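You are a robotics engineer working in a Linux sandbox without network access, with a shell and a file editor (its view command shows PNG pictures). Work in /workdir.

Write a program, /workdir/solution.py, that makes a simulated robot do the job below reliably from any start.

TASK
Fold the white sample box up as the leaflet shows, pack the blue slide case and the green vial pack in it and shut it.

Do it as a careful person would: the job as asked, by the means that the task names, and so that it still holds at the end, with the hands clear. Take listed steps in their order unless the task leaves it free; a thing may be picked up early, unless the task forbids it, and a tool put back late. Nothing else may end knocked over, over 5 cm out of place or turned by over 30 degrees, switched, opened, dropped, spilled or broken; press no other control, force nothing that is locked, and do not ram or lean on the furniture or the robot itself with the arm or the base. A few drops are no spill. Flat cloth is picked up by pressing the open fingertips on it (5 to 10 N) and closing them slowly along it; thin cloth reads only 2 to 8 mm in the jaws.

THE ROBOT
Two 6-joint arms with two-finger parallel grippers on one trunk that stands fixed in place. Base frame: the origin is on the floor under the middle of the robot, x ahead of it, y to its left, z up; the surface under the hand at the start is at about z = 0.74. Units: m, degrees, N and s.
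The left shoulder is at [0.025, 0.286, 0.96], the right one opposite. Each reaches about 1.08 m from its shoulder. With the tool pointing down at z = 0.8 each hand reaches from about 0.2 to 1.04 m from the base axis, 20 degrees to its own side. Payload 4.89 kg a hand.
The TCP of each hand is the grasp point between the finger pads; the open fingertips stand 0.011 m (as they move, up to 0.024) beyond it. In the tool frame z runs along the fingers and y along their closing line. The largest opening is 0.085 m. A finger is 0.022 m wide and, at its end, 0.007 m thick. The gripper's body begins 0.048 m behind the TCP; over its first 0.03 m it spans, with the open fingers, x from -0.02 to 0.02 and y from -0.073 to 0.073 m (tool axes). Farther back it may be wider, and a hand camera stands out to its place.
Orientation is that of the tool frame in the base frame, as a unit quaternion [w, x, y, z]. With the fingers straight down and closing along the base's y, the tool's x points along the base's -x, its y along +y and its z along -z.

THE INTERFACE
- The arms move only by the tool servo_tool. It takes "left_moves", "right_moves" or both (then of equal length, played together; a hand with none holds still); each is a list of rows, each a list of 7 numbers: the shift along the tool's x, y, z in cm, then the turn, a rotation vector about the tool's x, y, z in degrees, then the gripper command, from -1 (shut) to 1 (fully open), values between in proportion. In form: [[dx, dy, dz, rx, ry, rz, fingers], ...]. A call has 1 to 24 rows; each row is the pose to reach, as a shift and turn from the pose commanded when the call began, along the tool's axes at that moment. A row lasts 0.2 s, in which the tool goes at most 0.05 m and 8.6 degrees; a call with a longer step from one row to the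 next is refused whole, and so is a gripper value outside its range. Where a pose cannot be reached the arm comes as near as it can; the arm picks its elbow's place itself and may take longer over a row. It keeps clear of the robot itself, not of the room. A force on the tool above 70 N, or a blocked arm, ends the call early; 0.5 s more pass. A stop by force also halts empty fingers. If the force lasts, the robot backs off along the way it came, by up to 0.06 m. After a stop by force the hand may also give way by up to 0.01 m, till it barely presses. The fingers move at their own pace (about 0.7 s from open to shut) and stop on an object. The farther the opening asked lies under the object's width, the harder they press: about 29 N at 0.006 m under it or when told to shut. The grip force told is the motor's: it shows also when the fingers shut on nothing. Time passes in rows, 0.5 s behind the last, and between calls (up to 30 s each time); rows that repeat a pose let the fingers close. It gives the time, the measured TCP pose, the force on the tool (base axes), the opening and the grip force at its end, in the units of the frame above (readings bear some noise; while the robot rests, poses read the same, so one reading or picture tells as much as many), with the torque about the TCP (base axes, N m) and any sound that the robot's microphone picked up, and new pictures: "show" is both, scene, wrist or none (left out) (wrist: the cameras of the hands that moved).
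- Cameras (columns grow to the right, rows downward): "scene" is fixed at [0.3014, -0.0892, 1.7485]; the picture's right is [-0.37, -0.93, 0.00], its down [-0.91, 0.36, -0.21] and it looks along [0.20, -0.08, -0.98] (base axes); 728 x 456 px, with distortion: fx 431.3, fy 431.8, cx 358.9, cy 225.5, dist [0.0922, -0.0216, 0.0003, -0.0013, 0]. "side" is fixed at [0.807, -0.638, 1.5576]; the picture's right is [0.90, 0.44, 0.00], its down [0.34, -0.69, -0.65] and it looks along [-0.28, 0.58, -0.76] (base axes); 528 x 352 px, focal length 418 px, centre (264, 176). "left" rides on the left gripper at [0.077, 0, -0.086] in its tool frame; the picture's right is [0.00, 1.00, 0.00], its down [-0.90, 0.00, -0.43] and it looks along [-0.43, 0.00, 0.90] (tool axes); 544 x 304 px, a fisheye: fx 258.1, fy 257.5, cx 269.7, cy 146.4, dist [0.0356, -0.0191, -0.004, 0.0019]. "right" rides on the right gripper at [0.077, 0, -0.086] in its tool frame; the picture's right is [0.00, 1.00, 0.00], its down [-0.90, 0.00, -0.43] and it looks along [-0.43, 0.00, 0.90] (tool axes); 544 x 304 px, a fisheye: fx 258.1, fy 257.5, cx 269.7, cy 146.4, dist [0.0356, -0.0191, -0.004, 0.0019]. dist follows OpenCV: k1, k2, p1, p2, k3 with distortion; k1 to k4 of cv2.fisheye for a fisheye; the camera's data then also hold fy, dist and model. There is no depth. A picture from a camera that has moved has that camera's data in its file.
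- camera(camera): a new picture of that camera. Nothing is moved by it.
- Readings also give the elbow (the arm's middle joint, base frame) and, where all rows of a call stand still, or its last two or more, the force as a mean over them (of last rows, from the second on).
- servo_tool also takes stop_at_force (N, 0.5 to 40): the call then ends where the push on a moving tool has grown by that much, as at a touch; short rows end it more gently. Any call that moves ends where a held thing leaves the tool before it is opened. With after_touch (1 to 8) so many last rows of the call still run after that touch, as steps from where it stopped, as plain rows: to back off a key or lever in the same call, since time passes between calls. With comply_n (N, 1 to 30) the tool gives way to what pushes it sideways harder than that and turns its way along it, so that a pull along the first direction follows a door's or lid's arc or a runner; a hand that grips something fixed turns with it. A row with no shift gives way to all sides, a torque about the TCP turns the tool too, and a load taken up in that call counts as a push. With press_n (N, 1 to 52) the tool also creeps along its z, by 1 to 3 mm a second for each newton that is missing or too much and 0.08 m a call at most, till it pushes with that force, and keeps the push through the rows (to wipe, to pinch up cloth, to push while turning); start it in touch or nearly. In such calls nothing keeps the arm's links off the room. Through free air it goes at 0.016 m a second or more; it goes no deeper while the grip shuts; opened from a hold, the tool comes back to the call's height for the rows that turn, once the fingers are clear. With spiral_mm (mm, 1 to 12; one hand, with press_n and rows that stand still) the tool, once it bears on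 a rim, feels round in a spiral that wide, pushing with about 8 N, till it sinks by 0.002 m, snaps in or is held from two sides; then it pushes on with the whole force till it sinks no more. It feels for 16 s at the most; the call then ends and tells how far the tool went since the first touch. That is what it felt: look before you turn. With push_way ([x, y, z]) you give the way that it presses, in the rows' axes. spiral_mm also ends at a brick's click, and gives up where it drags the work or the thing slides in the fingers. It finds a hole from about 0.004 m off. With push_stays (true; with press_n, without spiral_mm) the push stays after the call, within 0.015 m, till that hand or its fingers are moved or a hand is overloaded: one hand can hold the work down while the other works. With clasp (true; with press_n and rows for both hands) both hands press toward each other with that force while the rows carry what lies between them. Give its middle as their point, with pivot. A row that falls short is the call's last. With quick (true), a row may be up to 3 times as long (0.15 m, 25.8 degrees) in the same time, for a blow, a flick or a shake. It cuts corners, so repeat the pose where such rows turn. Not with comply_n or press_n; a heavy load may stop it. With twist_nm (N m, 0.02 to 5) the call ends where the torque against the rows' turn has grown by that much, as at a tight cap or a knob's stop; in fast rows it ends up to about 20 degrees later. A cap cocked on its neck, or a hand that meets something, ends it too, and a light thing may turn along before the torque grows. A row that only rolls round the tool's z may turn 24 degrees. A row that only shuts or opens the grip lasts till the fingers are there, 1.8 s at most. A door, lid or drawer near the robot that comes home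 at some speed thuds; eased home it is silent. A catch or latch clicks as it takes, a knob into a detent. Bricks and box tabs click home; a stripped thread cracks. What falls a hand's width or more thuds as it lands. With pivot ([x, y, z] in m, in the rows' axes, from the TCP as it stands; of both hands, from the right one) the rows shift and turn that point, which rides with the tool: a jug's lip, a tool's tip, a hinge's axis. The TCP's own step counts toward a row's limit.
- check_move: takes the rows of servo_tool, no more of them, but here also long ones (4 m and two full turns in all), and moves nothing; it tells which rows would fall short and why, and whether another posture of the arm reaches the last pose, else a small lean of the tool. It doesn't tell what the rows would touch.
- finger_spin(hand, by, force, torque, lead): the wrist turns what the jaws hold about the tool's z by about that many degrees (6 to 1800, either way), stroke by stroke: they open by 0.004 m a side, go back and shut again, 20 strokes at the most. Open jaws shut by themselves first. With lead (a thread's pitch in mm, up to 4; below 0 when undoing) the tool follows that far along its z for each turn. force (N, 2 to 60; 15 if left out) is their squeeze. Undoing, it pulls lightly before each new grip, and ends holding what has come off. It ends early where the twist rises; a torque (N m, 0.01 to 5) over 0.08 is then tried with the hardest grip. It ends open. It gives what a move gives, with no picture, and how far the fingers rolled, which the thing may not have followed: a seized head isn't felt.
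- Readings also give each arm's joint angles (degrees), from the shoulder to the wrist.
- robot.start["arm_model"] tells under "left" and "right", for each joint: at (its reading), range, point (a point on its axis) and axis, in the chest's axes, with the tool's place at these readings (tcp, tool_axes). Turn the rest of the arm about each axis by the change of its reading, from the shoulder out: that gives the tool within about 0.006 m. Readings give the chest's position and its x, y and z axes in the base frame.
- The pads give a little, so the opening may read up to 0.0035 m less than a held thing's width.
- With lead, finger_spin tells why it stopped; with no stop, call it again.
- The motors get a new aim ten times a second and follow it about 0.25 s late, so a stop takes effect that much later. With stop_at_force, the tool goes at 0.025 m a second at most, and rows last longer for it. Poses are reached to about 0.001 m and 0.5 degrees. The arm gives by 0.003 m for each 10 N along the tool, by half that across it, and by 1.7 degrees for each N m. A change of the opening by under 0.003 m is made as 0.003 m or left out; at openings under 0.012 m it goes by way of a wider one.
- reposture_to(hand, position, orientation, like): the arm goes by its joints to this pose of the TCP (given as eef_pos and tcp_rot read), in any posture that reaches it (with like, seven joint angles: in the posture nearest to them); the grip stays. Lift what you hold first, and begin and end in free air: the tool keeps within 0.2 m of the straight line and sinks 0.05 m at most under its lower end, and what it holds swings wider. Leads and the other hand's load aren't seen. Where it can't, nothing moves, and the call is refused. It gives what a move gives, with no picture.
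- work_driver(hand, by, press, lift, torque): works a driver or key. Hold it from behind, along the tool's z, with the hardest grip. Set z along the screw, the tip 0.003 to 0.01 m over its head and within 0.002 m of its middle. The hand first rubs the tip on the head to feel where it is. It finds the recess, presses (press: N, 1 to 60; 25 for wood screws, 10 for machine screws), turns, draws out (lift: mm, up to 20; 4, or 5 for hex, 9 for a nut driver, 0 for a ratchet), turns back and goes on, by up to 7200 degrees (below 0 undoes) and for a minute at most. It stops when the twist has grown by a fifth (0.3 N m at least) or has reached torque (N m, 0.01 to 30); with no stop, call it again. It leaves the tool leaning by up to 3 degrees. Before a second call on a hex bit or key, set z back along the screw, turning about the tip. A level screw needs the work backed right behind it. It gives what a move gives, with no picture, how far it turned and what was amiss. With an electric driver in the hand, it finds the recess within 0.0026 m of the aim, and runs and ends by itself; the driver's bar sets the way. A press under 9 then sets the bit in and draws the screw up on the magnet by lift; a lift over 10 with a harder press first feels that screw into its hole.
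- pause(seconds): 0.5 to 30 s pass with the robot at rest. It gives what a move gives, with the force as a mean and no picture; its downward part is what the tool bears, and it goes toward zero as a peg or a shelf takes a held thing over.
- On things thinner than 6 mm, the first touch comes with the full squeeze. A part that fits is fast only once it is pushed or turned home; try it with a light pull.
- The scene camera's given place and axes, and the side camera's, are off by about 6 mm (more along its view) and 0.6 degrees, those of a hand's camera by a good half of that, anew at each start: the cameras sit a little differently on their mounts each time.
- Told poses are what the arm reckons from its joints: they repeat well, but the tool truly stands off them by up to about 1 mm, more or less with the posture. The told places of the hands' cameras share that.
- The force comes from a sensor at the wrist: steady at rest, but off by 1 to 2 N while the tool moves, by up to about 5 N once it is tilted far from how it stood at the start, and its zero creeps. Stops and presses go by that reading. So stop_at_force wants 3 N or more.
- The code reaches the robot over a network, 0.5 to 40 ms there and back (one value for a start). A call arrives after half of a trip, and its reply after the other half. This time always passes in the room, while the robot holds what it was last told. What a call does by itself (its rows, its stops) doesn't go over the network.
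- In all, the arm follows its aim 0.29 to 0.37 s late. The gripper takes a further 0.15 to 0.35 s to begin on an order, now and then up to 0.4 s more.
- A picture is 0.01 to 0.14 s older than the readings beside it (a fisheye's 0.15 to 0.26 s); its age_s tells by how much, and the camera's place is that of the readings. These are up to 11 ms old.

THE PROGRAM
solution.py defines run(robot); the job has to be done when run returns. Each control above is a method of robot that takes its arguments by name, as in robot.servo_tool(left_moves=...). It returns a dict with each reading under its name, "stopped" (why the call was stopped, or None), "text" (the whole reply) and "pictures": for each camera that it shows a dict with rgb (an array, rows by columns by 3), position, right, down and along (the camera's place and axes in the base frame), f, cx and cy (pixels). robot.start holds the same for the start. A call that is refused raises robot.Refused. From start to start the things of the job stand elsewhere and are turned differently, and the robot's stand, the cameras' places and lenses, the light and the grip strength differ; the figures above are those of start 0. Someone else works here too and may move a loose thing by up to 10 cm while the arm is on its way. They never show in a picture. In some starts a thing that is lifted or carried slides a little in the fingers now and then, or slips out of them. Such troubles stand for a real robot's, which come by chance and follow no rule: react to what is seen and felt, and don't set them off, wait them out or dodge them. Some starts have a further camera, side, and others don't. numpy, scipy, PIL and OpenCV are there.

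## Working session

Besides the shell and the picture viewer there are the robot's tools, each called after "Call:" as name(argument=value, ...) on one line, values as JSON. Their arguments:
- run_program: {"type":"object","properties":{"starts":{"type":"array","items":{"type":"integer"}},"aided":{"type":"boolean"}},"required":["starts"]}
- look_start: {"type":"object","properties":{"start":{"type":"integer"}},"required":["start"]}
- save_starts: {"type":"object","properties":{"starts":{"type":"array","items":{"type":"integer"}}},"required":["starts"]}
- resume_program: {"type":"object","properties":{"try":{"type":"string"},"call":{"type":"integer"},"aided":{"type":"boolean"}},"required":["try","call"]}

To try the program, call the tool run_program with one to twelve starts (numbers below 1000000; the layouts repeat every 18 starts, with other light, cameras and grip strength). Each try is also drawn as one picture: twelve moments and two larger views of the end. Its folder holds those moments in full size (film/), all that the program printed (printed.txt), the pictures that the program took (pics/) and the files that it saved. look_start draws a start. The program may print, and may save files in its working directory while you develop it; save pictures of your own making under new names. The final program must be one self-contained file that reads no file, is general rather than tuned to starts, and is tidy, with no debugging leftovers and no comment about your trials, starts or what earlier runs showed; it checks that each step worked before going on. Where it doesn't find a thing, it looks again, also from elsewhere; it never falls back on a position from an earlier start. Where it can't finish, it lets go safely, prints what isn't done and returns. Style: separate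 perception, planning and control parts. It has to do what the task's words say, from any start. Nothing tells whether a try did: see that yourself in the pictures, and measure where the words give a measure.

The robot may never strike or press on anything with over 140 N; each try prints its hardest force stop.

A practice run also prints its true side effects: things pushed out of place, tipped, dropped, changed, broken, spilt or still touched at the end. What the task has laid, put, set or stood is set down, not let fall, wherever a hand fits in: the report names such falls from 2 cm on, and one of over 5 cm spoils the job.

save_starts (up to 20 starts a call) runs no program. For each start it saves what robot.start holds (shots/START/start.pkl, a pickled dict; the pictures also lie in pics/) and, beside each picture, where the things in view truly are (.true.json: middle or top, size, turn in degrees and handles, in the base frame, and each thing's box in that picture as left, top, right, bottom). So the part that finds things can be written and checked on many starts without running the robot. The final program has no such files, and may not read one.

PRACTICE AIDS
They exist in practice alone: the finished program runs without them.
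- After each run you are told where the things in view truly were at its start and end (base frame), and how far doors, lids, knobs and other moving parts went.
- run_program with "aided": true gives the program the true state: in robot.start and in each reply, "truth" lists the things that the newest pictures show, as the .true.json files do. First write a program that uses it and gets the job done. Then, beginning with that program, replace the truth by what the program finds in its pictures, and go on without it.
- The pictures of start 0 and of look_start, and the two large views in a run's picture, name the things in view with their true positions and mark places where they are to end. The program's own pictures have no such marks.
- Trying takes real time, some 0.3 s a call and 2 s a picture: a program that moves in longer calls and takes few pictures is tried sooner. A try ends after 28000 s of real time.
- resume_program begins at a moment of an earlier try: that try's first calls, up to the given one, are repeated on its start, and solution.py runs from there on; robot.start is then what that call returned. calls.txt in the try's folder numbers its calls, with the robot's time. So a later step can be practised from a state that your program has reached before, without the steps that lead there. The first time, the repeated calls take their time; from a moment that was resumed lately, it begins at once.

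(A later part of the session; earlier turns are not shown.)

```bash
cd /workdir && cat src/c_planning.py src/d_control.py
```

```text
# ----------------------------------------------------------------------------- planning

WORK_YAW = -90.
WORK_Y = 10.


def tool(camera, lean=0., toward=None):
    """Tool axes with the fingers down and the camera toward a heading; the top leans that way or another."""
    x = heading(camera)
    upright = np.column_stack([x, np.cross(-UP, x), -UP])
    return turned(np.cross(UP, heading(camera if toward is None else toward)), lean) @ upright


def wrist_heading(direction):
    """Of a direction and its opposite, the one that puts the camera on the robot's side of the hand."""
    return 180 + wrapped(direction - 180, 180)


def nearer_hand(frame):
    return 'left' if frame.y > 0 else 'right'


def work_place(survey):
    """Where the blank is folded: lid to the right, with room for the hands before the edge and the leaflet."""
    nearest, farthest = survey.near + 165, survey.far - 230
    return Frame(np.clip(540, nearest, farthest) if nearest < farthest else (nearest + farthest) / 2, WORK_Y, WORK_YAW)


def is_at(frame, place):
    return abs(frame.x - place.x) < 18 and abs(frame.y - place.y) < 30 and abs(wrapped(frame.yaw - place.yaw)) < 5


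def slide_path(survey, place):
    """The frames that the blank goes through to its place, keeping off the leaflet."""
    blank, solids = survey.blank, box_solids({})
    start, end = blank.world(BLANK_MIDDLE), place.world(BLANK_MIDDLE)
    turn = wrapped(place.yaw - blank.yaw)
    path = []
    for part in np.linspace(0, 1, 25):
        x, y, _ = start + (end - start) * part
        frame = Frame(x, y, blank.yaw + turn * part).moved(-BLANK_MIDDLE[0], 0)
        frame.x -= max(0, outline_of(solids, frame)[:, 0].max() - survey.far + 30) * min(1, part * 12)
        path.append(frame)
    return path


def needed_areas(survey, place):
    """Convex areas that the blank sweeps on its way and that the hands need around its place."""
    hulls = [outline_of(box_solids({}), frame) for frame in slide_path(survey, place)]
    for room in (strip(-225, 90, -140, 155), strip(-140, 155, 260, 155), strip(260, 155, 330, 60), strip(330, 45, 480, 45)):
        hulls.append(place.world([(u, v, 0) for u, v in room])[:, :2])
    return [cv2.convexHull(hull.astype(np.float32)) for hull in hulls]


def clearance(item, frame, areas):
    rim = [(u * item.length / 2, v * item.width / 2, 0) for u in (-1, 0, 1) for v in (-1, 1)]
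    return min(-cv2.pointPolygonTest(area, (x, y), True) for area in areas for x, y, _ in frame.world(rim))


def parking_place(item, survey, areas):
    """The nearest spot where the item is out of the way and can be picked up again."""
    frame = survey.items[item]
    others = [cv2.convexHull(outline_of(other.solids, at).astype(np.float32))
              for other, at in survey.items.items() if other != item and at]
    spots = [Frame(x, y, frame.yaw) for x in np.arange(max(survey.near + 80, 360), survey.far - 90, 15)
             for y in np.arange(200, 441, 15) * np.sign(frame.y)]
    spots.sort(key=lambda spot: np.linalg.norm(spot.origin - frame.origin))
    return max(spots, key=lambda spot: min(clearance(item, spot, areas), clearance(item, spot, others or areas) - 10, 30))


class Crease:
    """Poses of the shut fingers in the plane across a crease, given by their leading corner.

    r runs outward from the crease and z up from the table. A lean tips the hand outward.
    """

    def __init__(self, box, point, out, length, camera):
        self.box, self.length, self.axes = box, length, tool(camera)
        self.point, self.out = np.array([*point, 0.]), heading(out)

    def at(self, r, z, lean=0., opening=0.):
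        tilt = turned(np.cross(UP, self.out), lean)
        return self.box.pose(self.point + self.out * r + UP * z + FINGER_HALF * tilt @ self.out, tilt @ self.axes, opening)

    def behind(self, angle, radius, drop=0., lean=0.):
        """The corner on the back of the panel when that is folded to the angle."""
        c, s = cos_sin(angle)
        return self.at(radius * c + CARD / 2 * s, CARD / 2 * (1 - c) + radius * s - drop, lean)

    def place_of(self, tip):
        offset = self.box.local(tip) - self.point
        return offset @ self.out - FINGER_HALF, offset[2]

    def along(self, force, angle):
        c, s = cos_sin(angle)
        return force @ self.box.axes @ (self.out * c + UP * s)


def ear_pose(box, end, side, angle, z=14., gap=0.):
    """The shut fingers behind an ear; end is -1 for the front and 1 for the back."""
    c, s = cos_sin(angle)
    along, normal = np.array([end * c, -side * s, 0]), np.array([end * s, side * c, 0])
    thickness = FINGER_HALF * abs(c) + 16 * abs(s)
    return box.pose(np.array([end * 68.3, side * 82.5, z]) + along * 40 + normal * (CARD / 2 + thickness + gap), tool(-90))


def straddle(box, first, second, v=0.):
    """The open hand with its two fingertips' inner edges at these (u, z) points."""
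    first, second = np.array(first, float), np.array(second, float)
    (u, z), (du, dz) = (first + second) / 2, second - first
    lean = np.degrees(np.arctan2(dz, abs(du)))
    return box.pose((u, v, z), tool(-90, lean, 180 if du > 0 else 0), np.hypot(du, dz))


def behind_lid(wall, lid, radius, flap=None):
    """(r, z) from the back wall's crease of a point on the outside of the lid, or of its flap."""
    point, angle = np.array([0, CARD / 2]) + 47.9 * cos_sin(wall), wall + lid
    if flap is not None:
        point, angle = point + 133.1 * cos_sin(angle), angle + flap
    return point + radius * cos_sin(angle) + CARD / 2 * cos_sin(angle - 90)


def on_lid(slope, radius=55):
    """(u, z) of a point on top of the lid when the back wall stands and the lid is open by that slope."""
    r, z = behind_lid(90, 90 - slope, radius)
    return 71.3 + r, z


# ----------------------------------------------------------------------------- control

FINGER_HALF = 11.
WIDE = 85.


class Slipped(Failed):
    """What a hand carried has left it."""


def finger_reach(opening):
    """How far the fingertips stand beyond the tool's centre point."""
    return np.sqrt(57.15 ** 2 - (opening / 2 - 5.5) ** 2) - 33.2


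class Hands:
    """Moves the arms. A pose is (point between the fingertips, tool axes, opening)."""

    def __init__(self, robot):
        self.robot, self.reading = robot, robot.start
        self.aim = {hand: self.tcp(hand) for hand in SIDES}
        self.opening = {hand: min(WIDE, self.width(hand)) for hand in SIDES}
        self.zero = {hand: np.zeros(3) for hand in SIDES}
        self.adrift = set()

    def tcp(self, hand):
        w, x, y, z = self.reading[f'{hand}_tcp_rot']
        return np.array(self.reading[f'{hand}_eef_pos']) * 1000, Rotation.from_quat([x, y, z, w]).as_matrix()

    def tip(self, hand):
        point, axes = self.tcp(hand)
        return point + axes[:, 2] * finger_reach(self.opening[hand])

    def pose(self, hand):
        point, axes = self.aim[hand]
        return point + axes[:, 2] * finger_reach(self.opening[hand]), axes, self.opening[hand]

    def width(self, hand):
        return self.reading[f'{hand}_width'] * 1000

    def force(self, hand):
        return np.array(self.reading[f'{hand}_contact_force']) - self.zero[hand]

    def tare(self, hand):
        self.zero[hand] = self.zero[hand] + self.force(hand)

    def heard(self, sound):
        return self.reading['text'].partition('heard')[2].count(sound)

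    def wait(self, seconds):
        self.reading = self.robot.pause(seconds=seconds)

    def between(self, hand, poses, step, turn):
        """The poses, with more between them so that none is farther than a step from the last."""
        path = [self.pose(hand)]
        for point, axes, opening in poses:
            legs = [(point, axes)]
            first, last = (np.degrees(np.arctan2(a[1, 0], a[0, 0])) % 360 for a in (path[-1][1], axes))
            if abs(last - first) > 120:
                legs.insert(0, ((path[-1][0] + point) / 2, tool((first + last) / 2)))
            for end, end_axes in legs:
                start, start_axes, _ = path[-1]
                spin = Rotation.from_matrix(start_axes.T @ end_axes).as_rotvec(degrees=True)
                count = int(np.ceil(max(np.linalg.norm(end - start) / step, np.linalg.norm(spin) / turn, .01) - 1e-6))
                path += [(start + (end - start) * k / count, start_axes @ turned(spin, k / count), opening)
                         for k in range(1, count + 1)]
        return path[1:]

    def rows(self, hand, path):
        start, start_axes = self.aim[hand]
        rows = []
        for point, axes, opening in path:
            point = point - axes[:, 2] * finger_reach(opening)
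            spin = Rotation.from_matrix(start_axes.T @ axes).as_rotvec(degrees=True)
            rows.append([float(value) for value in (*(point - start) @ start_axes / 10, *spin, 2 * opening / WIDE - 1)])
            self.aim[hand], self.opening[hand] = (point, axes), opening
        return rows

    def play(self, paths, **options):
        """Runs the paths together. Returns why they were stopped, or None."""
        count = max(map(len, paths.values()))
        for first in range(0, count, 24):
            moves = {f'{hand}_moves': self.rows(hand, (path + path[-1:] * count)[first:min(first + 24, count)])
                     for hand, path in paths.items()}
            self.reading = self.robot.servo_tool(**moves, **options)
            stopped = self.reading['stopped']
            for hand in paths:
                gap = np.linalg.norm(self.tcp(hand)[0] - self.aim[hand][0])
                if gap > 22 and not (stopped or options or hand in self.adrift):
                    stopped = f'the {hand} hand fell short'
                if stopped or 'press_n' in options or gap > 22:
                    self.aim[hand] = self.tcp(hand)
                    self.adrift.add(hand)
                elif np.linalg.norm(self.force(hand)) < 2.5 and (hand in self.adrift or gap > 2):
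                    self.aim[hand] = self.tcp(hand)
                    self.adrift.discard(hand)
            if stopped:
                return stopped
        return None

    def go(self, hand, *poses, step=35., turn=8., rest=0, **options):
        path = self.between(hand, poses, step, turn)
        stopped = self.play({hand: path + path[-1:] * rest}, **options)
        if stopped:
            raise (Slipped if 'held thing' in stopped else Failed)(stopped)

    def go_on(self, hand, *poses, **options):
        """Like go, for open fingers between which card comes and goes."""
        for pose in poses:
            for _ in range(4):
                try:
                    self.go(hand, pose, **options)
                    break
                except Slipped:
                    continue

    def go_both(self, poses):
        stopped = self.play({hand: self.between(hand, path, 35., 8.) for hand, path in poses.items()})
        if stopped:
            raise Failed(stopped)

    def feel(self, hand, pose, newtons):
        """Goes slowly toward the pose; tells whether something was met."""
        return bool(self.play({hand: self.between(hand, [pose], 35., 8.)}, stop_at_force=newtons))

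    def lift(self, hand, rise):
        """Goes straight up into free air, from a press too."""
        point, axes, opening = self.pose(hand)
        self.go_on(hand, (point + UP * rise, axes, opening), rest=1)
        self.aim[hand] = self.tcp(hand)
        self.adrift.discard(hand)

    def grip(self, hand, opening):
        """Changes the opening while the wrist stays where it is."""
        point, axes = self.aim[hand]
        self.go_on(hand, (point + axes[:, 2] * finger_reach(opening), axes, opening), rest=3)

    def press(self, hand, newtons, *poses, stays=True, **options):
        """Presses straight down, on the spot or all along the poses."""
        way = [float(value) for value in -UP @ self.aim[hand][1]]
        self.go(hand, *poses or [self.pose(hand)], rest=0 if poses else 4,
                press_n=newtons, push_way=way, push_stays=stays, **options)
```

```bash
cd /workdir && cat src/e_job.py; cat dev/overlay.py; cat mk.sh
```

```text
# ----------------------------------------------------------------------------- the job


def both(panel, angle):
    return {f'{side} {panel}': angle for side in SIDES}


class Job:
    """The steps of the job; box and folds tell where the box is and how far its creases are folded."""

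    def __init__(self, robot):
        self.hands, self.eyes = Hands(robot), Eyes(robot)
        self.box, self.folds, self.packed = None, {}, {}

    def steps(self):
        return [('make room for the blank', self.make_room),
                ('measure the blank', self.measure_blank),
                ('fold the sides up', self.fold_sides),
                ('fold the front ears in', self.fold_front_ears),
                ('raise the front wall', self.raise_front_wall),
                ('roll the inner wall in and click its tabs home', self.lock_front_wall),
                ('fold the back ears in', self.fold_back_ears),
                ("crease the lid's wings and flap", self.crease_lid),
                ('raise the back wall and the lid', self.raise_lid),
                ('pack the slide case and the vial pack', self.pack),
                ('shut the lid', self.shut_lid)]

    # Looking

    def step_aside(self, *hands):
        """Takes the hands up and out of the scene camera's way."""
        paths = {}
        for hand in hands or SIDES:
            point, axes, opening = self.hands.pose(hand)
            above = np.array([point[0], point[1], max(point[2], TABLE + 200)])
            paths[hand] = [(above, axes, opening), (np.array([400, 520 * SIDES[hand], TABLE + 250]), tool(180), 0.)]
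        self.hands.go_both(paths)

    def picture_from(self, hand, *poses):
        self.hands.go(hand, *poses, rest=2)
        return self.eyes.take(hand)

    def look(self, hand, point, camera, lean=0.):
        """Finds the box anew with a hand's camera."""
        picture = self.picture_from(hand, self.box.pose(point, tool(camera, lean)))
        box = self.eyes.find_box(hand, picture, self.box, self.folds)
        if box is None:
            raise Failed('the box is not where it was')
        self.box = box

    # Making room

    def make_room(self):
        hands, place = self.hands, None
        for _ in range(8):
            self.step_aside()
            survey = self.eyes.survey()
            if survey is None:
                continue
            place = place or work_place(survey)
            areas = needed_areas(survey, place)
            in_the_way = [item for item, frame in survey.items.items() if frame and clearance(item, frame, areas) < 8]
            for item in in_the_way:
                spot = parking_place(item, survey, areas)
                self.move_item(item, survey.items[item], spot, 35)
                survey.items[item] = spot
            if in_the_way:
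                continue
            if is_at(survey.blank, place):
                self.box = survey.blank
                return
            self.slide_blank(slide_path(survey, place))
        raise Failed('the blank could not be brought to a place with room around it')

    def slide_blank(self, path):
        """Slides the blank along the table under both hands' fingertips, as far as the arms stay uncrossed."""
        hands = self.hands
        path = [frame for frame in path if abs(frame.yaw - path[0].yaw) <= 100]
        across = heading(90 - (path[0].yaw + path[-1].yaw) / 2)

        def pose(hand, frame, z):
            return frame.world(np.array([20, 0, z]) + SIDES[hand] * 95 * across), tool(180, 20, 90 * SIDES[hand]), 0.

        hands.go_both({hand: [pose(hand, path[0], 130), pose(hand, path[0], 15)] for hand in SIDES})
        for hand in SIDES:
            if not hands.feel(hand, pose(hand, path[0], -4), 3):
                raise Failed('the table was not felt under the blank')
        depth = {hand: hands.tip(hand)[2] - TABLE - 3 for hand in SIDES}
        hands.go_both({hand: [pose(hand, frame, depth[hand]) for frame in path[:1] + path] for hand in SIDES})
        for hand in SIDES:
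            hands.lift(hand, 60)

    def measure_blank(self):
        pictures = [('scene', self.eyes.take('scene'))]
        for hand, cameras in (('right', (180, -90, 0)), ('left', (0, -90, 180))):
            pictures += [(hand, self.picture_from(hand, self.box.pose((40, 0, 200), tool(camera)))) for camera in cameras]
            if hand == 'right':
                self.hands.go(hand, self.box.pose((380, 0, 200), tool(0, 35)))
        box = self.eyes.calibrate(pictures, self.box)
        if box is None:
            raise Failed('the blank was not recognised from near by')
        self.box = box

    # Carrying

    def pick(self, hand, item, frame):
        """Grips the item; tells whether it is in the fingers."""
        hands = self.hands
        opening = item.width + 26

        def pose(z):
            return frame.pose((0, 0, z), tool(wrist_heading(frame.yaw) - frame.yaw), opening)

        picture = self.picture_from(hand, pose(200), pose(80))
        frame = self.eyes.find_item(item, hand, picture, frame.origin, 200, frame.z)
        if frame is None:
            return False
        hands.go(hand, pose(60), pose(item.height + 10))
        if hands.feel(hand, pose(item.height - 7), 6):
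            hands.lift(hand, 60)
            return False
        hands.grip(hand, item.width - 7)
        return abs(hands.width(hand) - item.width + 1) < 4

    def move_item(self, item, frame, target, rise, camera=None):
        hands, hand = self.hands, nearer_hand(frame)
        if not self.pick(hand, item, frame):
            raise Failed(f'the {item.name} was not gripped')
        point, axes, opening = hands.pose(hand)
        grip_z = point[2] - frame.z
        end_axes = tool(wrist_heading(target.yaw) if camera is None else camera)
        hands.go(hand, (point + UP * rise, axes, opening), (target.origin + UP * (grip_z + rise), end_axes, opening))
        hands.go(hand, (target.origin + UP * (grip_z + 8), end_axes, opening))
        hands.feel(hand, (target.origin + UP * (grip_z - 4), end_axes, opening), 4)
        hands.grip(hand, item.width + 6)
        hands.lift(hand, 80)

    # Folding

    def hold(self, hand, u, toward, lean, newtons):
        """Pins the box to the table with the shut fingers."""
        axes = tool(toward, lean)
        self.hands.go(hand, self.box.pose((u, 0, 90), axes), self.box.pose((u, 0, CARD + 10), axes))
        self.hands.press(hand, newtons)

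    def pry(self, hand, crease, angles, push=13.):
        """Lifts a flat panel by pushing on its edge, so that a finger will fit under it."""
        hands, length = self.hands, crease.length
        hands.go(hand, crease.at(length + 7, 70), crease.at(length + 7, 5))
        hands.tare(hand)
        for _ in range(3):
            hands.feel(hand, crease.at(length + 7, -4), 3)
            floor = crease.place_of(hands.tip(hand))[1] - .3
            if floor < 1.2:
                break
        r = length + 1
        for _ in range(9):
            hands.go(hand, crease.at(r, floor), step=3., rest=1)
            force = crease.along(hands.force(hand), 0)
            if force > push - 2:
                break
            r -= np.clip((push - force) * .33, .7, 3.5)
        else:
            raise Failed("the panel's edge was not felt")
        error = crease.place_of(hands.tip(hand))[0] - length
        crease.point, r = crease.point + crease.out * error, r - error
        for last, angle in zip((0, *angles), angles):
            hands.go(hand, crease.behind((last + angle) / 2, r, -floor), crease.behind(angle, r, -floor))
            force = crease.along(hands.force(hand), angle)
            if force < 2:
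                break
            r -= np.clip((push - force) * .3, -2, 2.5)

    def fold_panel(self, hand, crease, over, seconds):
        """Folds a flat panel past its angle and holds it there, since the card springs back."""
        hands, length = self.hands, crease.length
        self.pry(hand, crease, (3, 10, 19, 29, 40))
        hands.go(hand, crease.behind(36, length + 2), crease.at(length + 6, .6 * length), crease.at(length + 6, 2.5))
        up = [crease.behind(angle, length - 2, np.interp(angle, [14, 35], [.19 * length, 9])) for angle in range(14, 90, 8)]
        down = [crease.behind(angle, length - 11) for angle in np.linspace(90, over, (over - 90) // 8 + 2)]
        hands.go(hand, *up, *down, rest=1)
        hands.wait(seconds)
        hands.go(hand, *down[::-1], crease.at(.7 * length, length - 11), crease.at(.7 * length, 75))

    def fold_ear(self, hand, end, side, over):
        hands = self.hands
        hands.go(hand, ear_pose(self.box, end, side, 0, 75, 14), ear_pose(self.box, end, side, 0, gap=14))
        arc = [ear_pose(self.box, end, side, angle) for angle in np.linspace(0, over, 16)]
        hands.go(hand, *arc)
        hands.wait(4)
        hands.go(hand, *arc[:5:-1], ear_pose(self.box, end, side, 60, 75))

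    def fold_sides(self):
        self.hands.go('left', self.box.pose((-90, 0, 180), tool(-90)))
        self.hold('right', 25, 0, 35, 38)
        for side, sign in SIDES.items():
            self.look('left', (-70, 0, 170), -90)
            self.fold_panel('left', Crease(self.box, (-10, sign * 81.4), sign * 90, 48.6, -90), 138, 5)
            self.folds[f'{side} side'] = 80

    def fold_front_ears(self):
        self.look('left', (-70, 0, 170), -90)
        for side, sign in SIDES.items():
            self.fold_ear('left', -1, sign, 160)
            self.folds[f'{side} front ear'] = 90

    def raise_front_wall(self):
        hands = self.hands
        self.look('left', (-90, 0, 170), -90)
        hands.go('left', self.box.pose((-190, 0, 110), tool(180)))
        crease = Crease(self.box, (-122, 0), 180, 51, 180)
        self.pry('left', crease, (3, 10, 19, 28, 37, 46))
        hands.wait(2)
        hands.go('left', crease.behind(42, 53), crease.at(59, 30), crease.at(63, 12, 30))
        crease = Crease(self.box, (-71.8, 0), 180, 101.2, 180)
        hands.go('left', *[crease.behind(angle, np.interp(angle, [10, 30, 60, 90], [97, 93, 88, 85]),
                                         np.interp(angle, [10, 30, 90], [6, 8, 0]), np.interp(angle, [30, 90], [30, 10]))
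                           for angle in (10, 20, 30, 42, 54, 66, 78, 90)], step=8.)
        hands.wait(2)
        hands.go('left', crease.at(30, 80), crease.at(95, 75), crease.at(110, 130))
        self.folds.update({'front wall': 45, 'wall top': 10, 'inner wall': 10})

    def lock_front_wall(self):
        hands, axes = self.hands, tool(0, 30)
        hands.lift('right', 80)
        self.look('left', (-60, 0, 190), -90)
        box = self.box
        hands.go('right', box.pose((20, -88, 75), axes, 50), box.pose((20, -88, 16), axes, 50))
        hands.go_on('right', *[box.pose((20, v, 16), axes, opening) for v, opening in ((-85, 30), (-81.4, 12), (-81.4, 0))], step=1.5, rest=1)
        hands.press('right', 15)
        approach = [((-215, 120), (-182, 155)), ((-215, 50), (-182, 85)), ((-205, 22), (-172, 57)), ((-153, 27), (-120, 62)),
                    ((-115, 42), (-82, 77)), ((-88, 46), (-55, 82))]
        roll = [((-77, 42), (-43, 77)), ((-76, 30), (-39, 66)), ((-75, 22), (-38, 56)), ((-75, 19), (-40, 47)),
                ((-74.5, 20), (-45, 38)), ((-74, 22), (-52, 32)), ((-73.5, 24), (-57, 28))]
        hands.go_on('left', *[straddle(box, *tips, -30) for tips in approach])
        hands.go_on('left', *[straddle(box, *tips, -30) for tips in roll], step=4., turn=3.)
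        hands.go_on('left', box.pose((-68.5, -30, 24), tool(-90)), rest=4)
        if not 6 < hands.width('left') < 12:
            raise Failed('the inner wall did not roll in')
        hands.grip('right', 30)
        hands.lift('right', 75)
        self.seat_tabs()
        self.folds.update({**both('side', 90), 'front wall': 90, 'wall top': 78, 'inner wall': 100})

    def seat_tabs(self):
        hands, box, axes = self.hands, self.box, tool(0, 20, 45)
        hands.go('right', box.pose((-20, 60, 90), axes), box.pose((-70, 60, 75), axes), box.pose((-70, 60, 62), axes))
        hands.tare('right')
        clicks = 0
        for z in range(53, 28, -3):
            hands.go('right', box.pose((-70, 60, z), axes), rest=1)
            clicks += hands.heard('click')
            if clicks >= 2 or hands.force('right')[2] > 55:
                break
        hands.lift('right', 50)
        hands.go('right', box.pose((60, 60, 120), tool(-90)), box.pose((150, 0, 170), tool(-90)))
        hands.grip('left', 30)
        hands.lift('left', 70)
        if clicks < 2:
            raise Failed('the tabs did not click')

    def fold_back_ears(self):
        self.hold('left', -25, 180, 35, 25)
        self.look('right', (130, 0, 170), -90)
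        for side, sign in SIDES.items():
            self.fold_ear('right', 1, sign, 166)
            self.folds[f'{side} back ear'] = 94

    def crease_lid(self):
        hands = self.hands
        hands.go('right', self.box.pose((250, 0, 170), tool(-90)))
        hands.lift('left', 80)
        self.hold('left', 145, 180, 25, 38)
        for side, sign in SIDES.items():
            self.look('right', (240, 0, 150), -90)
            self.fold_panel('right', Crease(self.box, (208, sign * 77.1), sign * 90, 40, -90), 156, 5)
            self.folds[f'{side} wing'] = 88
        self.look('right', (240, 0, 150), -90)
        hands.go('right', self.box.pose((300, 0, 90), tool(0)))
        self.fold_panel('right', Crease(self.box, (252.6, 0), 0, 40, 0), 92, 2)
        self.folds['flap'] = 50

    def raise_lid(self):
        hands = self.hands
        hands.lift('left', 80)
        self.hold('left', -25, 180, 35, 25)
        self.look('right', (200, 0, 170), 0)
        crease = Crease(self.box, (71.6, 0), 0, 181, 0)
        hands.go('right', crease.at(225, 70, 35), crease.at(215, 17, 35), crease.at(196, 17, 35))
        arc = [crease.at(*behind_lid(wall, lid, 19, 55), 35) for wall, lid in ((8, 7), (16, 10), (24, 12), (34, 12), (46, 12))]
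        hands.go('right', *arc, step=10.)
        hands.wait(3)
        hands.go('right', *[crease.at(*behind_lid(wall, 10, 19, 50), 35) for wall in (36, 26, 16)],
                 crease.at(225, 70, 40), crease.at(215, 22, 45), crease.at(150, 22, 45))
        arc = [crease.at(*behind_lid(wall, 10, radius) - (0, drop), 45) for wall, radius, drop in ((25, 95, 8), (45, 75, 0), (70, 55, 0), (91, 45, 0))]
        hands.go('right', *arc, step=10.)
        hands.wait(4)
        hands.go('right', crease.at(30, 90, 45), crease.at(100, 70, 45), crease.at(200, 70, 45), crease.at(260, 120, 20))
        hands.lift('left', 90)
        self.folds['back wall'] = 43

    # Packing and shutting

    def pack(self):
        self.look('left', (-20, 0, 190), -90)
        for item in ITEMS:
            self.step_aside()
            frame = self.eyes.find_item(item, 'scene', self.eyes.take('scene'))
            target = self.box.moved(1.5, item.packed_v, 0, CARD)
            self.move_item(item, frame, target, 70, self.box.yaw + 180)

    def shut_lid(self):
        hands = self.hands
        self.step_aside()
        self.look('left', (-20, 0, 190), -90)
        box = self.box
        front = Crease(box, (-73.3, 0), 180, 0, 180)
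        hands.go('left', front.at(20, 110, 45, WIDE), front.at(12, 46, 45, WIDE), front.at(0, 46, 45, WIDE))
        hands.go('right', box.pose((330, 0, 200), tool(-90)), straddle(box, (320, 70), (283, 120)))
        hands.go_on('right', *[straddle(box, *tips) for tips in (((215, 45), (178, 95)), ((185, 40), (150, 90)), ((150, 48), (115, 98)))], step=15.)
        for slope, lower in ((90, (105, 53)), (70, (85, 48)), (55, (76, 42)), (44, (74.5, 37)), (34, (74.5, 33)), (24, (74.5, 30))):
            hands.go_on('right', straddle(box, lower, on_lid(slope)), step=8., turn=5.)
        hands.go('left', front.at(22, 50, 30), front.at(28, 72))
        hands.go('left', *[front.at(r, z) for r, z in ((15, 72), (9, 63), (3, 56), (-5, 56), (-13.5, 56))], step=4.)
        for slope in (17, 10):
            hands.go_on('right', straddle(box, (74.5, 25), on_lid(slope)), step=2., turn=2.)
        hands.go('left', front.at(10, 58), front.at(10, 100), front.at(-45, 100), front.at(-45, 75))
        hands.feel('left', front.at(-45, 50.5), 12)
        hands.wait(3)
        hands.go_on('right', straddle(box, (95, 35), (30, 85)), straddle(box, (150, 80), (85, 130)))
        hands.lift('left', 60)
        self.step_aside()


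def run(robot):
    job = Job(robot)
    steps = job.steps()
    for index, (name, step) in enumerate(steps):
        try:
            step()
        except (Failed, robot.Refused) as trouble:
            print(f'Stopped: {trouble}. Not done:', '; '.join(name for name, _ in steps[index:]))
            return
    print('The box is folded, packed and shut.')


# ================= development overlay =================
import pickle, os
SHORT = {'left side': 'Ls', 'right side': 'Rs', 'left front ear': 'Lfe', 'right front ear': 'Rfe', 'left back ear': 'Lbe', 'right back ear': 'Rbe', 'front wall': 'fw', 'wall top': 'wt', 'inner wall': 'iw', 'back wall': 'bw', 'lid': 'lid', 'left lid wing': 'Lw', 'right lid wing': 'Rw', 'lid flap': 'flap'}
def truth(r):
    return {t['name'].replace('white sample box', '').strip() or 'box': t for t in r.get('truth', [])}
def true_frame(T):
    b = T['box']; c = np.array(b['centre']) * 1000
    ax = {'left side': (-0.0, 81.4), 'right side': (0, -81.4), 'back wall': (71.7, 0), 'front wall': (-71.7, 0)}
    P = [(np.zeros(2), c[:2])] + [(np.array(v), np.array(T[k]['pivot'][:2]) * 1000) for k, v in ax.items() if k in T]
    if 'lid' in T and abs(T.get('back wall', {'now': 0})['now']) < 2 and abs(T['lid']['now']) < 2: P.append((np.array([186.2, 0]), np.array(T['lid']['centre'][:2]) * 1000))
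    a = np.array([p[0] for p in P]); w = np.array([p[1] for p in P]); am, wm = a.mean(0), w.mean(0); a = a - am; w = w - wm
    yaw = np.degrees(np.arctan2(np.sum(a[:, 0] * w[:, 1] - a[:, 1] * w[:, 0]), np.sum(a * w))) if len(P) > 2 else b['yaw'] + 90
    o = wm - turned(UP, yaw)[:2, :2] @ am
    return Frame(o[0], o[1], yaw)
LOG = []; DEV = {'T': {}, 'n': 0, 'angles': {}, 'calls': 0}
def note(job, tag, hand=None):
    r = job.hands.reading; T = truth(r); s = f"{r['time']:.0f}s c{DEV['calls']} {tag}"
    if hand and job.box: s += f" tip {np.round(job.box.local(job.hands.tip(hand)), 1).tolist()} F {np.round(job.hands.force(hand) @ job.box.axes, 1).tolist()}"
    ch = {v: round(T[k]['now']) for k, v in SHORT.items() if k in T and abs(T[k]['now'] - DEV['angles'].get(v, 0)) > 1.5}
    DEV['angles'].update(ch); s += ' ' + ' '.join(f'{k}={v}' for k, v in ch.items())
    if 'box' in T and job.box:
        t = true_frame(T); s += f" box{np.round(job.box.local(t.origin))[:2].astype(int).tolist()},{wrapped(t.yaw - job.box.yaw):.0f}" + (f" tilt{T['box']['tilt']}" if T['box']['tilt'] else '')
    print(s)
class Spy:
    def __init__(self, robot): self.r = robot; self.start = robot.start; self.Refused = robot.Refused
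    def __getattr__(self, name):
        def call(**kw):
            DEV['calls'] += 1
            out = getattr(self.r, name)(**kw)
            if 'truth' in out: DEV['T'] = truth(out)
            if name == 'camera': LOG.append({'camera': kw['camera'], 'picture': out['pictures'][kw['camera']], 'truth': out.get('truth'), 'folds': dict(DEV['job'].folds), 'box': vars(DEV['job'].box) if DEV['job'].box else None, 'call': DEV['calls'], 'step': DEV.get('step')})
            if name == 'servo_tool':
                F = max(np.linalg.norm(out[h + '_contact_force']) for h in SIDES)
                with open('trace.txt', 'a') as f:
                    job = DEV['job']; fr = job.box or Frame(0, 0, 0)
                    hs = [h for h in SIDES if h + '_moves' in kw]
                    f.write(f"c{DEV['calls']} {out['time']:.0f}s " + ' '.join(f"{h[0]} {np.round(fr.local(np.array(out[h + '_eef_pos']) * 1000 + Rotation.from_quat(np.roll(out[h + '_tcp_rot'], -1)).as_matrix()[:, 2] * finger_reach(job.hands.opening[h])), 1).tolist()} F{np.round(np.array(out[h + '_contact_force']) @ fr.axes, 1).tolist()} w{out[h + '_width'] * 1000:.0f}" for h in hs)
                            + ' ' + ' '.join(f"{v}={DEV['T'][k]['now']:.0f}" for k, v in SHORT.items() if k in DEV['T'] and abs(DEV['T'][k]['now']) > 1.5) + (' STOP ' + out['stopped'][:60] if out['stopped'] else '') + (' HEARD' + out['text'].partition('heard')[2][:25].split('\n')[0] if 'heard' in out['text'] else '') + '\n')
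            return out
        return call
def wrap(name):
    inner = getattr(Job, name)
    def outer(self, *a, **k):
        out = inner(self, *a, **k); note(self, name); return out
    setattr(Job, name, outer)
for _n in WRAP: wrap(_n)
if USE_TRUTH:
    def _fb(self, camera, picture, guess, folds, inner=Eyes.find_box):
        t = true_frame(DEV['T'])
        try: f = inner(self, camera, picture, guess, folds)
        except Exception as e: f = None; print('  fit error', e)
        print('  fit', None if f is None else (np.round(t.local(f.origin)[:2], 1).tolist(), round(wrapped(f.yaw - t.yaw), 1)), end=' ')
        return t
    Eyes.find_box = _fb
    def _cal(self, pictures, blank, inner=Eyes.calibrate):
        f = inner(self, pictures, blank); t = true_frame(DEV['T'])
        print('  calib', None if f is None else (np.round(t.local(f.origin)[:2], 1).tolist(), round(wrapped(f.yaw - t.yaw), 1)), {k: np.round(v, 1).tolist() for k, v in self.mounts.items()})
        return t
    Eyes.calibrate = _cal
def run(robot):
    job = DEV['job'] = Job(Spy(robot)); steps = job.steps()
    if RESUME: RESUME(job)
    try:
        for index, (name, step) in list(enumerate(steps))[FIRST:LAST]:
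            DEV['step'] = index
            try: step()
            except (Failed, robot.Refused) as trouble:
                note(job, f'FAILED in {name}: {str(trouble)[:200]}'); return
            note(job, f'== {index} {name}')
    finally:
        if SAVE: pickle.dump({'log': LOG, 'mounts': job.eyes.mounts}, open('log.pkl', 'wb'))
#!/bin/sh
# mk.sh "python settings" : development build;  mk.sh final : final build
cd /workdir; cat src/a_*.py src/b_*.py src/c_*.py src/d_*.py src/e_*.py > solution.py
if [ "$1" != final ]; then
printf '\nUSE_TRUTH=False; RESUME=None; FIRST=0; LAST=None; SAVE=True; WRAP=[]\n%s\n' "$1" >> solution.py; cat dev/overlay.py >> solution.py; fi
python3 -m py_compile solution.py
```

```bash
cd /workdir && ls runs | tail -15; ls runs/031_start0; tail -45 runs/031_start0/trace.txt; cat runs/031_start0/printed.txt | tail -20
```

```text
016_start3
017_start3
018_start3
019_start3
020_start3
021_start3
022_start3
023_start3
024_start3
025_start3
026_start3
027_start3
028_start3
030_start0
031_start0
calls.txt
film
film.png
log.pkl
pics
printed.txt
solution.py
trace.txt
c96 242s l [-10.2, -124.4, 75.0] F[1.1, -0.6, 0.1] w0 Ls=79 Rs=78
c97 244s l [-71.4, 0.1, 169.3] F[1.4, -1.0, 0.0] w0 Ls=79 Rs=78
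c99 246s l [-108.9, 108.6, 12.4] F[1.1, 0.0, 0.1] w0 Ls=79 Rs=78
c100 250s l [-37.2, 52.2, 13.3] F[-0.6, -1.0, -0.4] w0 Ls=76 Rs=78 Lfe=153
c102 257s l [-107.6, 58.1, 73.9] F[1.0, -0.2, -0.4] w0 Ls=76 Rs=78 Lfe=88
c103 259s l [-108.1, -109.5, 13.6] F[0.2, -0.0, -0.2] w0 Ls=76 Rs=78 Lfe=88
c104 263s l [-37.2, -52.4, 13.3] F[0.9, 0.6, 0.0] w0 Ls=76 Rs=76 Lfe=88 Rfe=152
c106 271s l [-107.0, -58.9, 74.0] F[0.4, 0.3, -0.4] w0 Ls=76 Rs=75 Lfe=88 Rfe=88
c107 273s l [-91.2, 0.1, 168.9] F[1.3, -0.7, -0.4] w0 Ls=76 Rs=75 Lfe=88 Rfe=88
c109 276s l [-190.8, 0.1, 108.3] F[0.6, 0.4, 0.0] w0 Ls=76 Rs=75 Lfe=88 Rfe=88
c110 277s l [-191.2, -1.0, 3.8] F[0.4, -0.7, 0.1] w0 Ls=76 Rs=75 Lfe=88 Rfe=88
c111 278s l [-191.0, -1.0, 0.1] F[0.8, -0.3, -0.6] w0 Ls=76 Rs=75 Lfe=88 Rfe=88 STOP stopped in row 1 (left hand): the force on the tool changed 
c112 280s l [-185.5, 0.5, 0.0] F[-0.3, -0.9, 1.9] w0 Ls=76 Rs=75 Lfe=88 Rfe=88
c113 281s l [-183.7, 0.5, 0.2] F[-6.8, -0.4, 2.7] w0 Ls=76 Rs=75 Lfe=88 Rfe=88
c114 282s l [-183.6, 0.6, 0.2] F[-13.3, -0.5, 3.7] w0 Ls=76 Rs=75 Lfe=88 Rfe=88
c115 283s l [-183.3, 0.4, 0.9] F[-10.6, -0.8, 0.1] w0 Ls=76 Rs=75 Lfe=88 Rfe=88
c116 284s l [-183.0, 0.3, 7.6] F[-11.2, 0.5, -0.7] w0 Ls=76 Rs=75 Lfe=88 Rfe=88 fw=3 wt=2
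c117 285s l [-181.6, 0.3, 14.4] F[-14.5, 0.2, 0.4] w0 Ls=76 Rs=75 Lfe=88 Rfe=88 fw=3 wt=6 iw=5
c118 286s l [-178.6, 0.1, 21.9] F[-13.2, 1.1, 2.5] w0 Ls=76 Rs=75 Lfe=88 Rfe=88 wt=12 iw=12
c119 287s l [-174.7, 0.1, 28.4] F[-12.4, -0.5, 3.7] w0 Ls=76 Rs=75 Lfe=88 Rfe=88 wt=18 iw=17
c120 288s l [-169.6, 0.2, 35.1] F[-11.0, -1.6, 7.0] w0 Ls=76 Rs=75 Lfe=88 Rfe=88 wt=19 iw=26
c122 292s l [-193.9, -0.1, 6.0] F[1.5, -1.4, 1.1] w0 Ls=76 Rs=75 Lfe=88 Rfe=88 wt=6 iw=10
c123 298s l [-84.1, -0.5, 84.8] F[-0.8, 0.5, 1.2] w0 Ls=76 Rs=75 Lfe=88 Rfe=88 fw=77 wt=14 iw=18
c125 302s l [-192.7, -0.0, 129.4] F[0.4, -0.6, -0.1] w0 Ls=76 Rs=75 Lfe=88 Rfe=88 fw=40 wt=7 iw=11
c126 303s r [23.8, -3.6, 72.6] F[-0.2, -1.5, -0.5] w0 Ls=76 Rs=75 Lfe=88 Rfe=88 fw=39 wt=7 iw=11
c127 308s l [-60.1, -0.1, 189.7] F[0.7, 0.2, -0.6] w0 Ls=76 Rs=75 Lfe=88 Rfe=88 fw=39 wt=7 iw=11
c129 309s r [20.8, -88.4, 16.4] F[-0.0, -1.6, 0.3] w50 Ls=76 Rs=75 Lfe=88 Rfe=88 fw=39 wt=7 iw=11
c130 311s r [20.7, -85.1, 16.4] F[-0.3, -1.3, -0.5] w30 Ls=76 Rs=75 Lfe=88 Rfe=88 fw=39 wt=7 iw=11
c131 312s r [20.5, -81.5, 16.4] F[-0.4, -1.4, -0.2] w12 Ls=76 Rs=76 Lfe=88 Rfe=88 fw=39 wt=7 iw=11
c132 313s r [20.5, -81.4, 16.9] F[-0.1, -1.9, 2.8] w3 Ls=76 Rs=90 Lfe=88 Rfe=88 fw=39 wt=7 iw=11
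c133 315s r [20.5, -81.4, 16.9] F[0.1, -3.8, 13.1] w3 Ls=76 Rs=90 Lfe=88 Rfe=88 fw=39 wt=7 iw=11
c134 317s l [-198.3, -30.0, 137.5] F[2.3, -1.7, 2.3] w48 Ls=76 Rs=90 Lfe=88 Rfe=88 fw=39 wt=7 iw=11
c135 318s l [-198.3, -31.0, 67.0] F[3.0, -2.3, 2.9] w48 Ls=76 Rs=90 Lfe=88 Rfe=88 fw=39 wt=7 iw=11
c136 319s l [-187.8, -30.3, 39.1] F[3.0, -1.6, 2.8] w48 Ls=76 Rs=90 Lfe=88 Rfe=88 fw=39 wt=7 iw=11
c137 320s l [-136.6, -30.5, 44.4] F[1.5, -1.5, 1.9] w48 Ls=76 Rs=90 Lfe=88 Rfe=88 fw=52 wt=8 iw=12
c138 321s l [-99.1, -30.2, 59.9] F[1.0, -2.3, 1.3] w48 Ls=76 Rs=90 Lfe=88 Rfe=89 fw=79 wt=9 iw=12
c139 322s l [-71.7, -31.3, 64.5] F[0.2, -1.4, 2.1] w48 Ls=76 Rs=90 Lfe=92 Rfe=90 fw=90 wt=15 iw=18
c140 323s l [-60.4, -30.4, 60.3] F[-1.1, -1.9, 3.8] w49 Ls=77 Rs=90 Lfe=95 Rfe=96 fw=91 wt=23 iw=26
c141 324s l [-58.2, -30.6, 50.1] F[-1.4, -2.0, 6.4] w52 Ls=77 Rs=90 Lfe=94 Rfe=100 fw=91 wt=20 iw=47
c142 326s l [-56.2, -30.5, 40.8] F[1.5, -2.1, 6.0] w50 Ls=79 Rs=90 Lfe=94 Rfe=94 fw=91 wt=21 iw=65
c143 327s l [-56.7, -30.3, 35.5] F[2.6, -1.8, 6.5] w46 Ls=80 Rs=90 Lfe=92 Rfe=90 fw=90 wt=18 iw=84
c144 329s l [-58.2, -30.3, 33.1] F[4.6, -0.3, 10.5] w36 Ls=82 Rs=90 Lfe=89 Rfe=90 fw=89 wt=16 iw=100
c145 330s l [-59.8, -30.4, 31.1] F[10.4, -0.2, 8.8] w31 Ls=83 Rs=90 Lfe=89 Rfe=90 fw=89 wt=19 iw=108
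c146 332s l [-62.5, -30.4, 29.6] F[8.4, -1.8, 7.2] w25 Ls=84 Rs=90 Lfe=90 Rfe=90 fw=89 wt=26 iw=114
c147 334s l [-66.3, -30.5, 27.4] F[2.5, -1.1, 6.3] w17 Ls=86 Rs=90 Lfe=90 Rfe=90 fw=90 wt=40 iw=120
59s c9 slide_blank 
80s c18 slide_blank 
101s c27 slide_blank 
123s c36 slide_blank 
144s c45 slide_blank 
148s c47 == 0 make room for the blank  box[-5, 0],-0
  calib ([-0.5, 0.6], np.float64(-0.2)) {'scene': [13.3, 1.5, -3.6, 0.0, -1.0, -0.0], 'left': [-2.9, -4.7, 4.0, -0.1, 0.1, 0.0], 'right': [-1.3, -0.6, 3.4, -0.0, 0.6, 0.2]}
174s c61 == 1 measure the blank  box[0, 0],0
  fit ([-0.8, 0.1], np.float64(-0.1)) 213s c80 fold_panel Ls=79 box[0, 0],0
  fit ([-0.8, -0.2], np.float64(-0.1)) 242s c96 fold_panel Rs=78 box[0, 3],-0
242s c96 == 2 fold the sides up  box[0, 3],-0
  fit ([-0.6, -1.2], np.float64(0.2)) 257s c102 fold_ear Ls=76 Lfe=88 box[0, 0],-0
271s c106 fold_ear Rs=75 Rfe=88 box[0, 0],-0
271s c106 == 3 fold the front ears in  box[0, 0],-0
  fit ([-0.9, 0.2], np.float64(0.1)) 302s c125 == 4 raise the front wall fw=40 wt=7 iw=11 box[1, 0],0
  fit ([-5.7, 0.7], np.float64(-0.0)) 334s c147 FAILED in roll the inner wall in and click its tabs home: the inner wall did not roll in Ls=86 Rs=90 Lfe=90 Rfe=90 fw=90 wt=40 iw=120 box[-2, 1],0
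```

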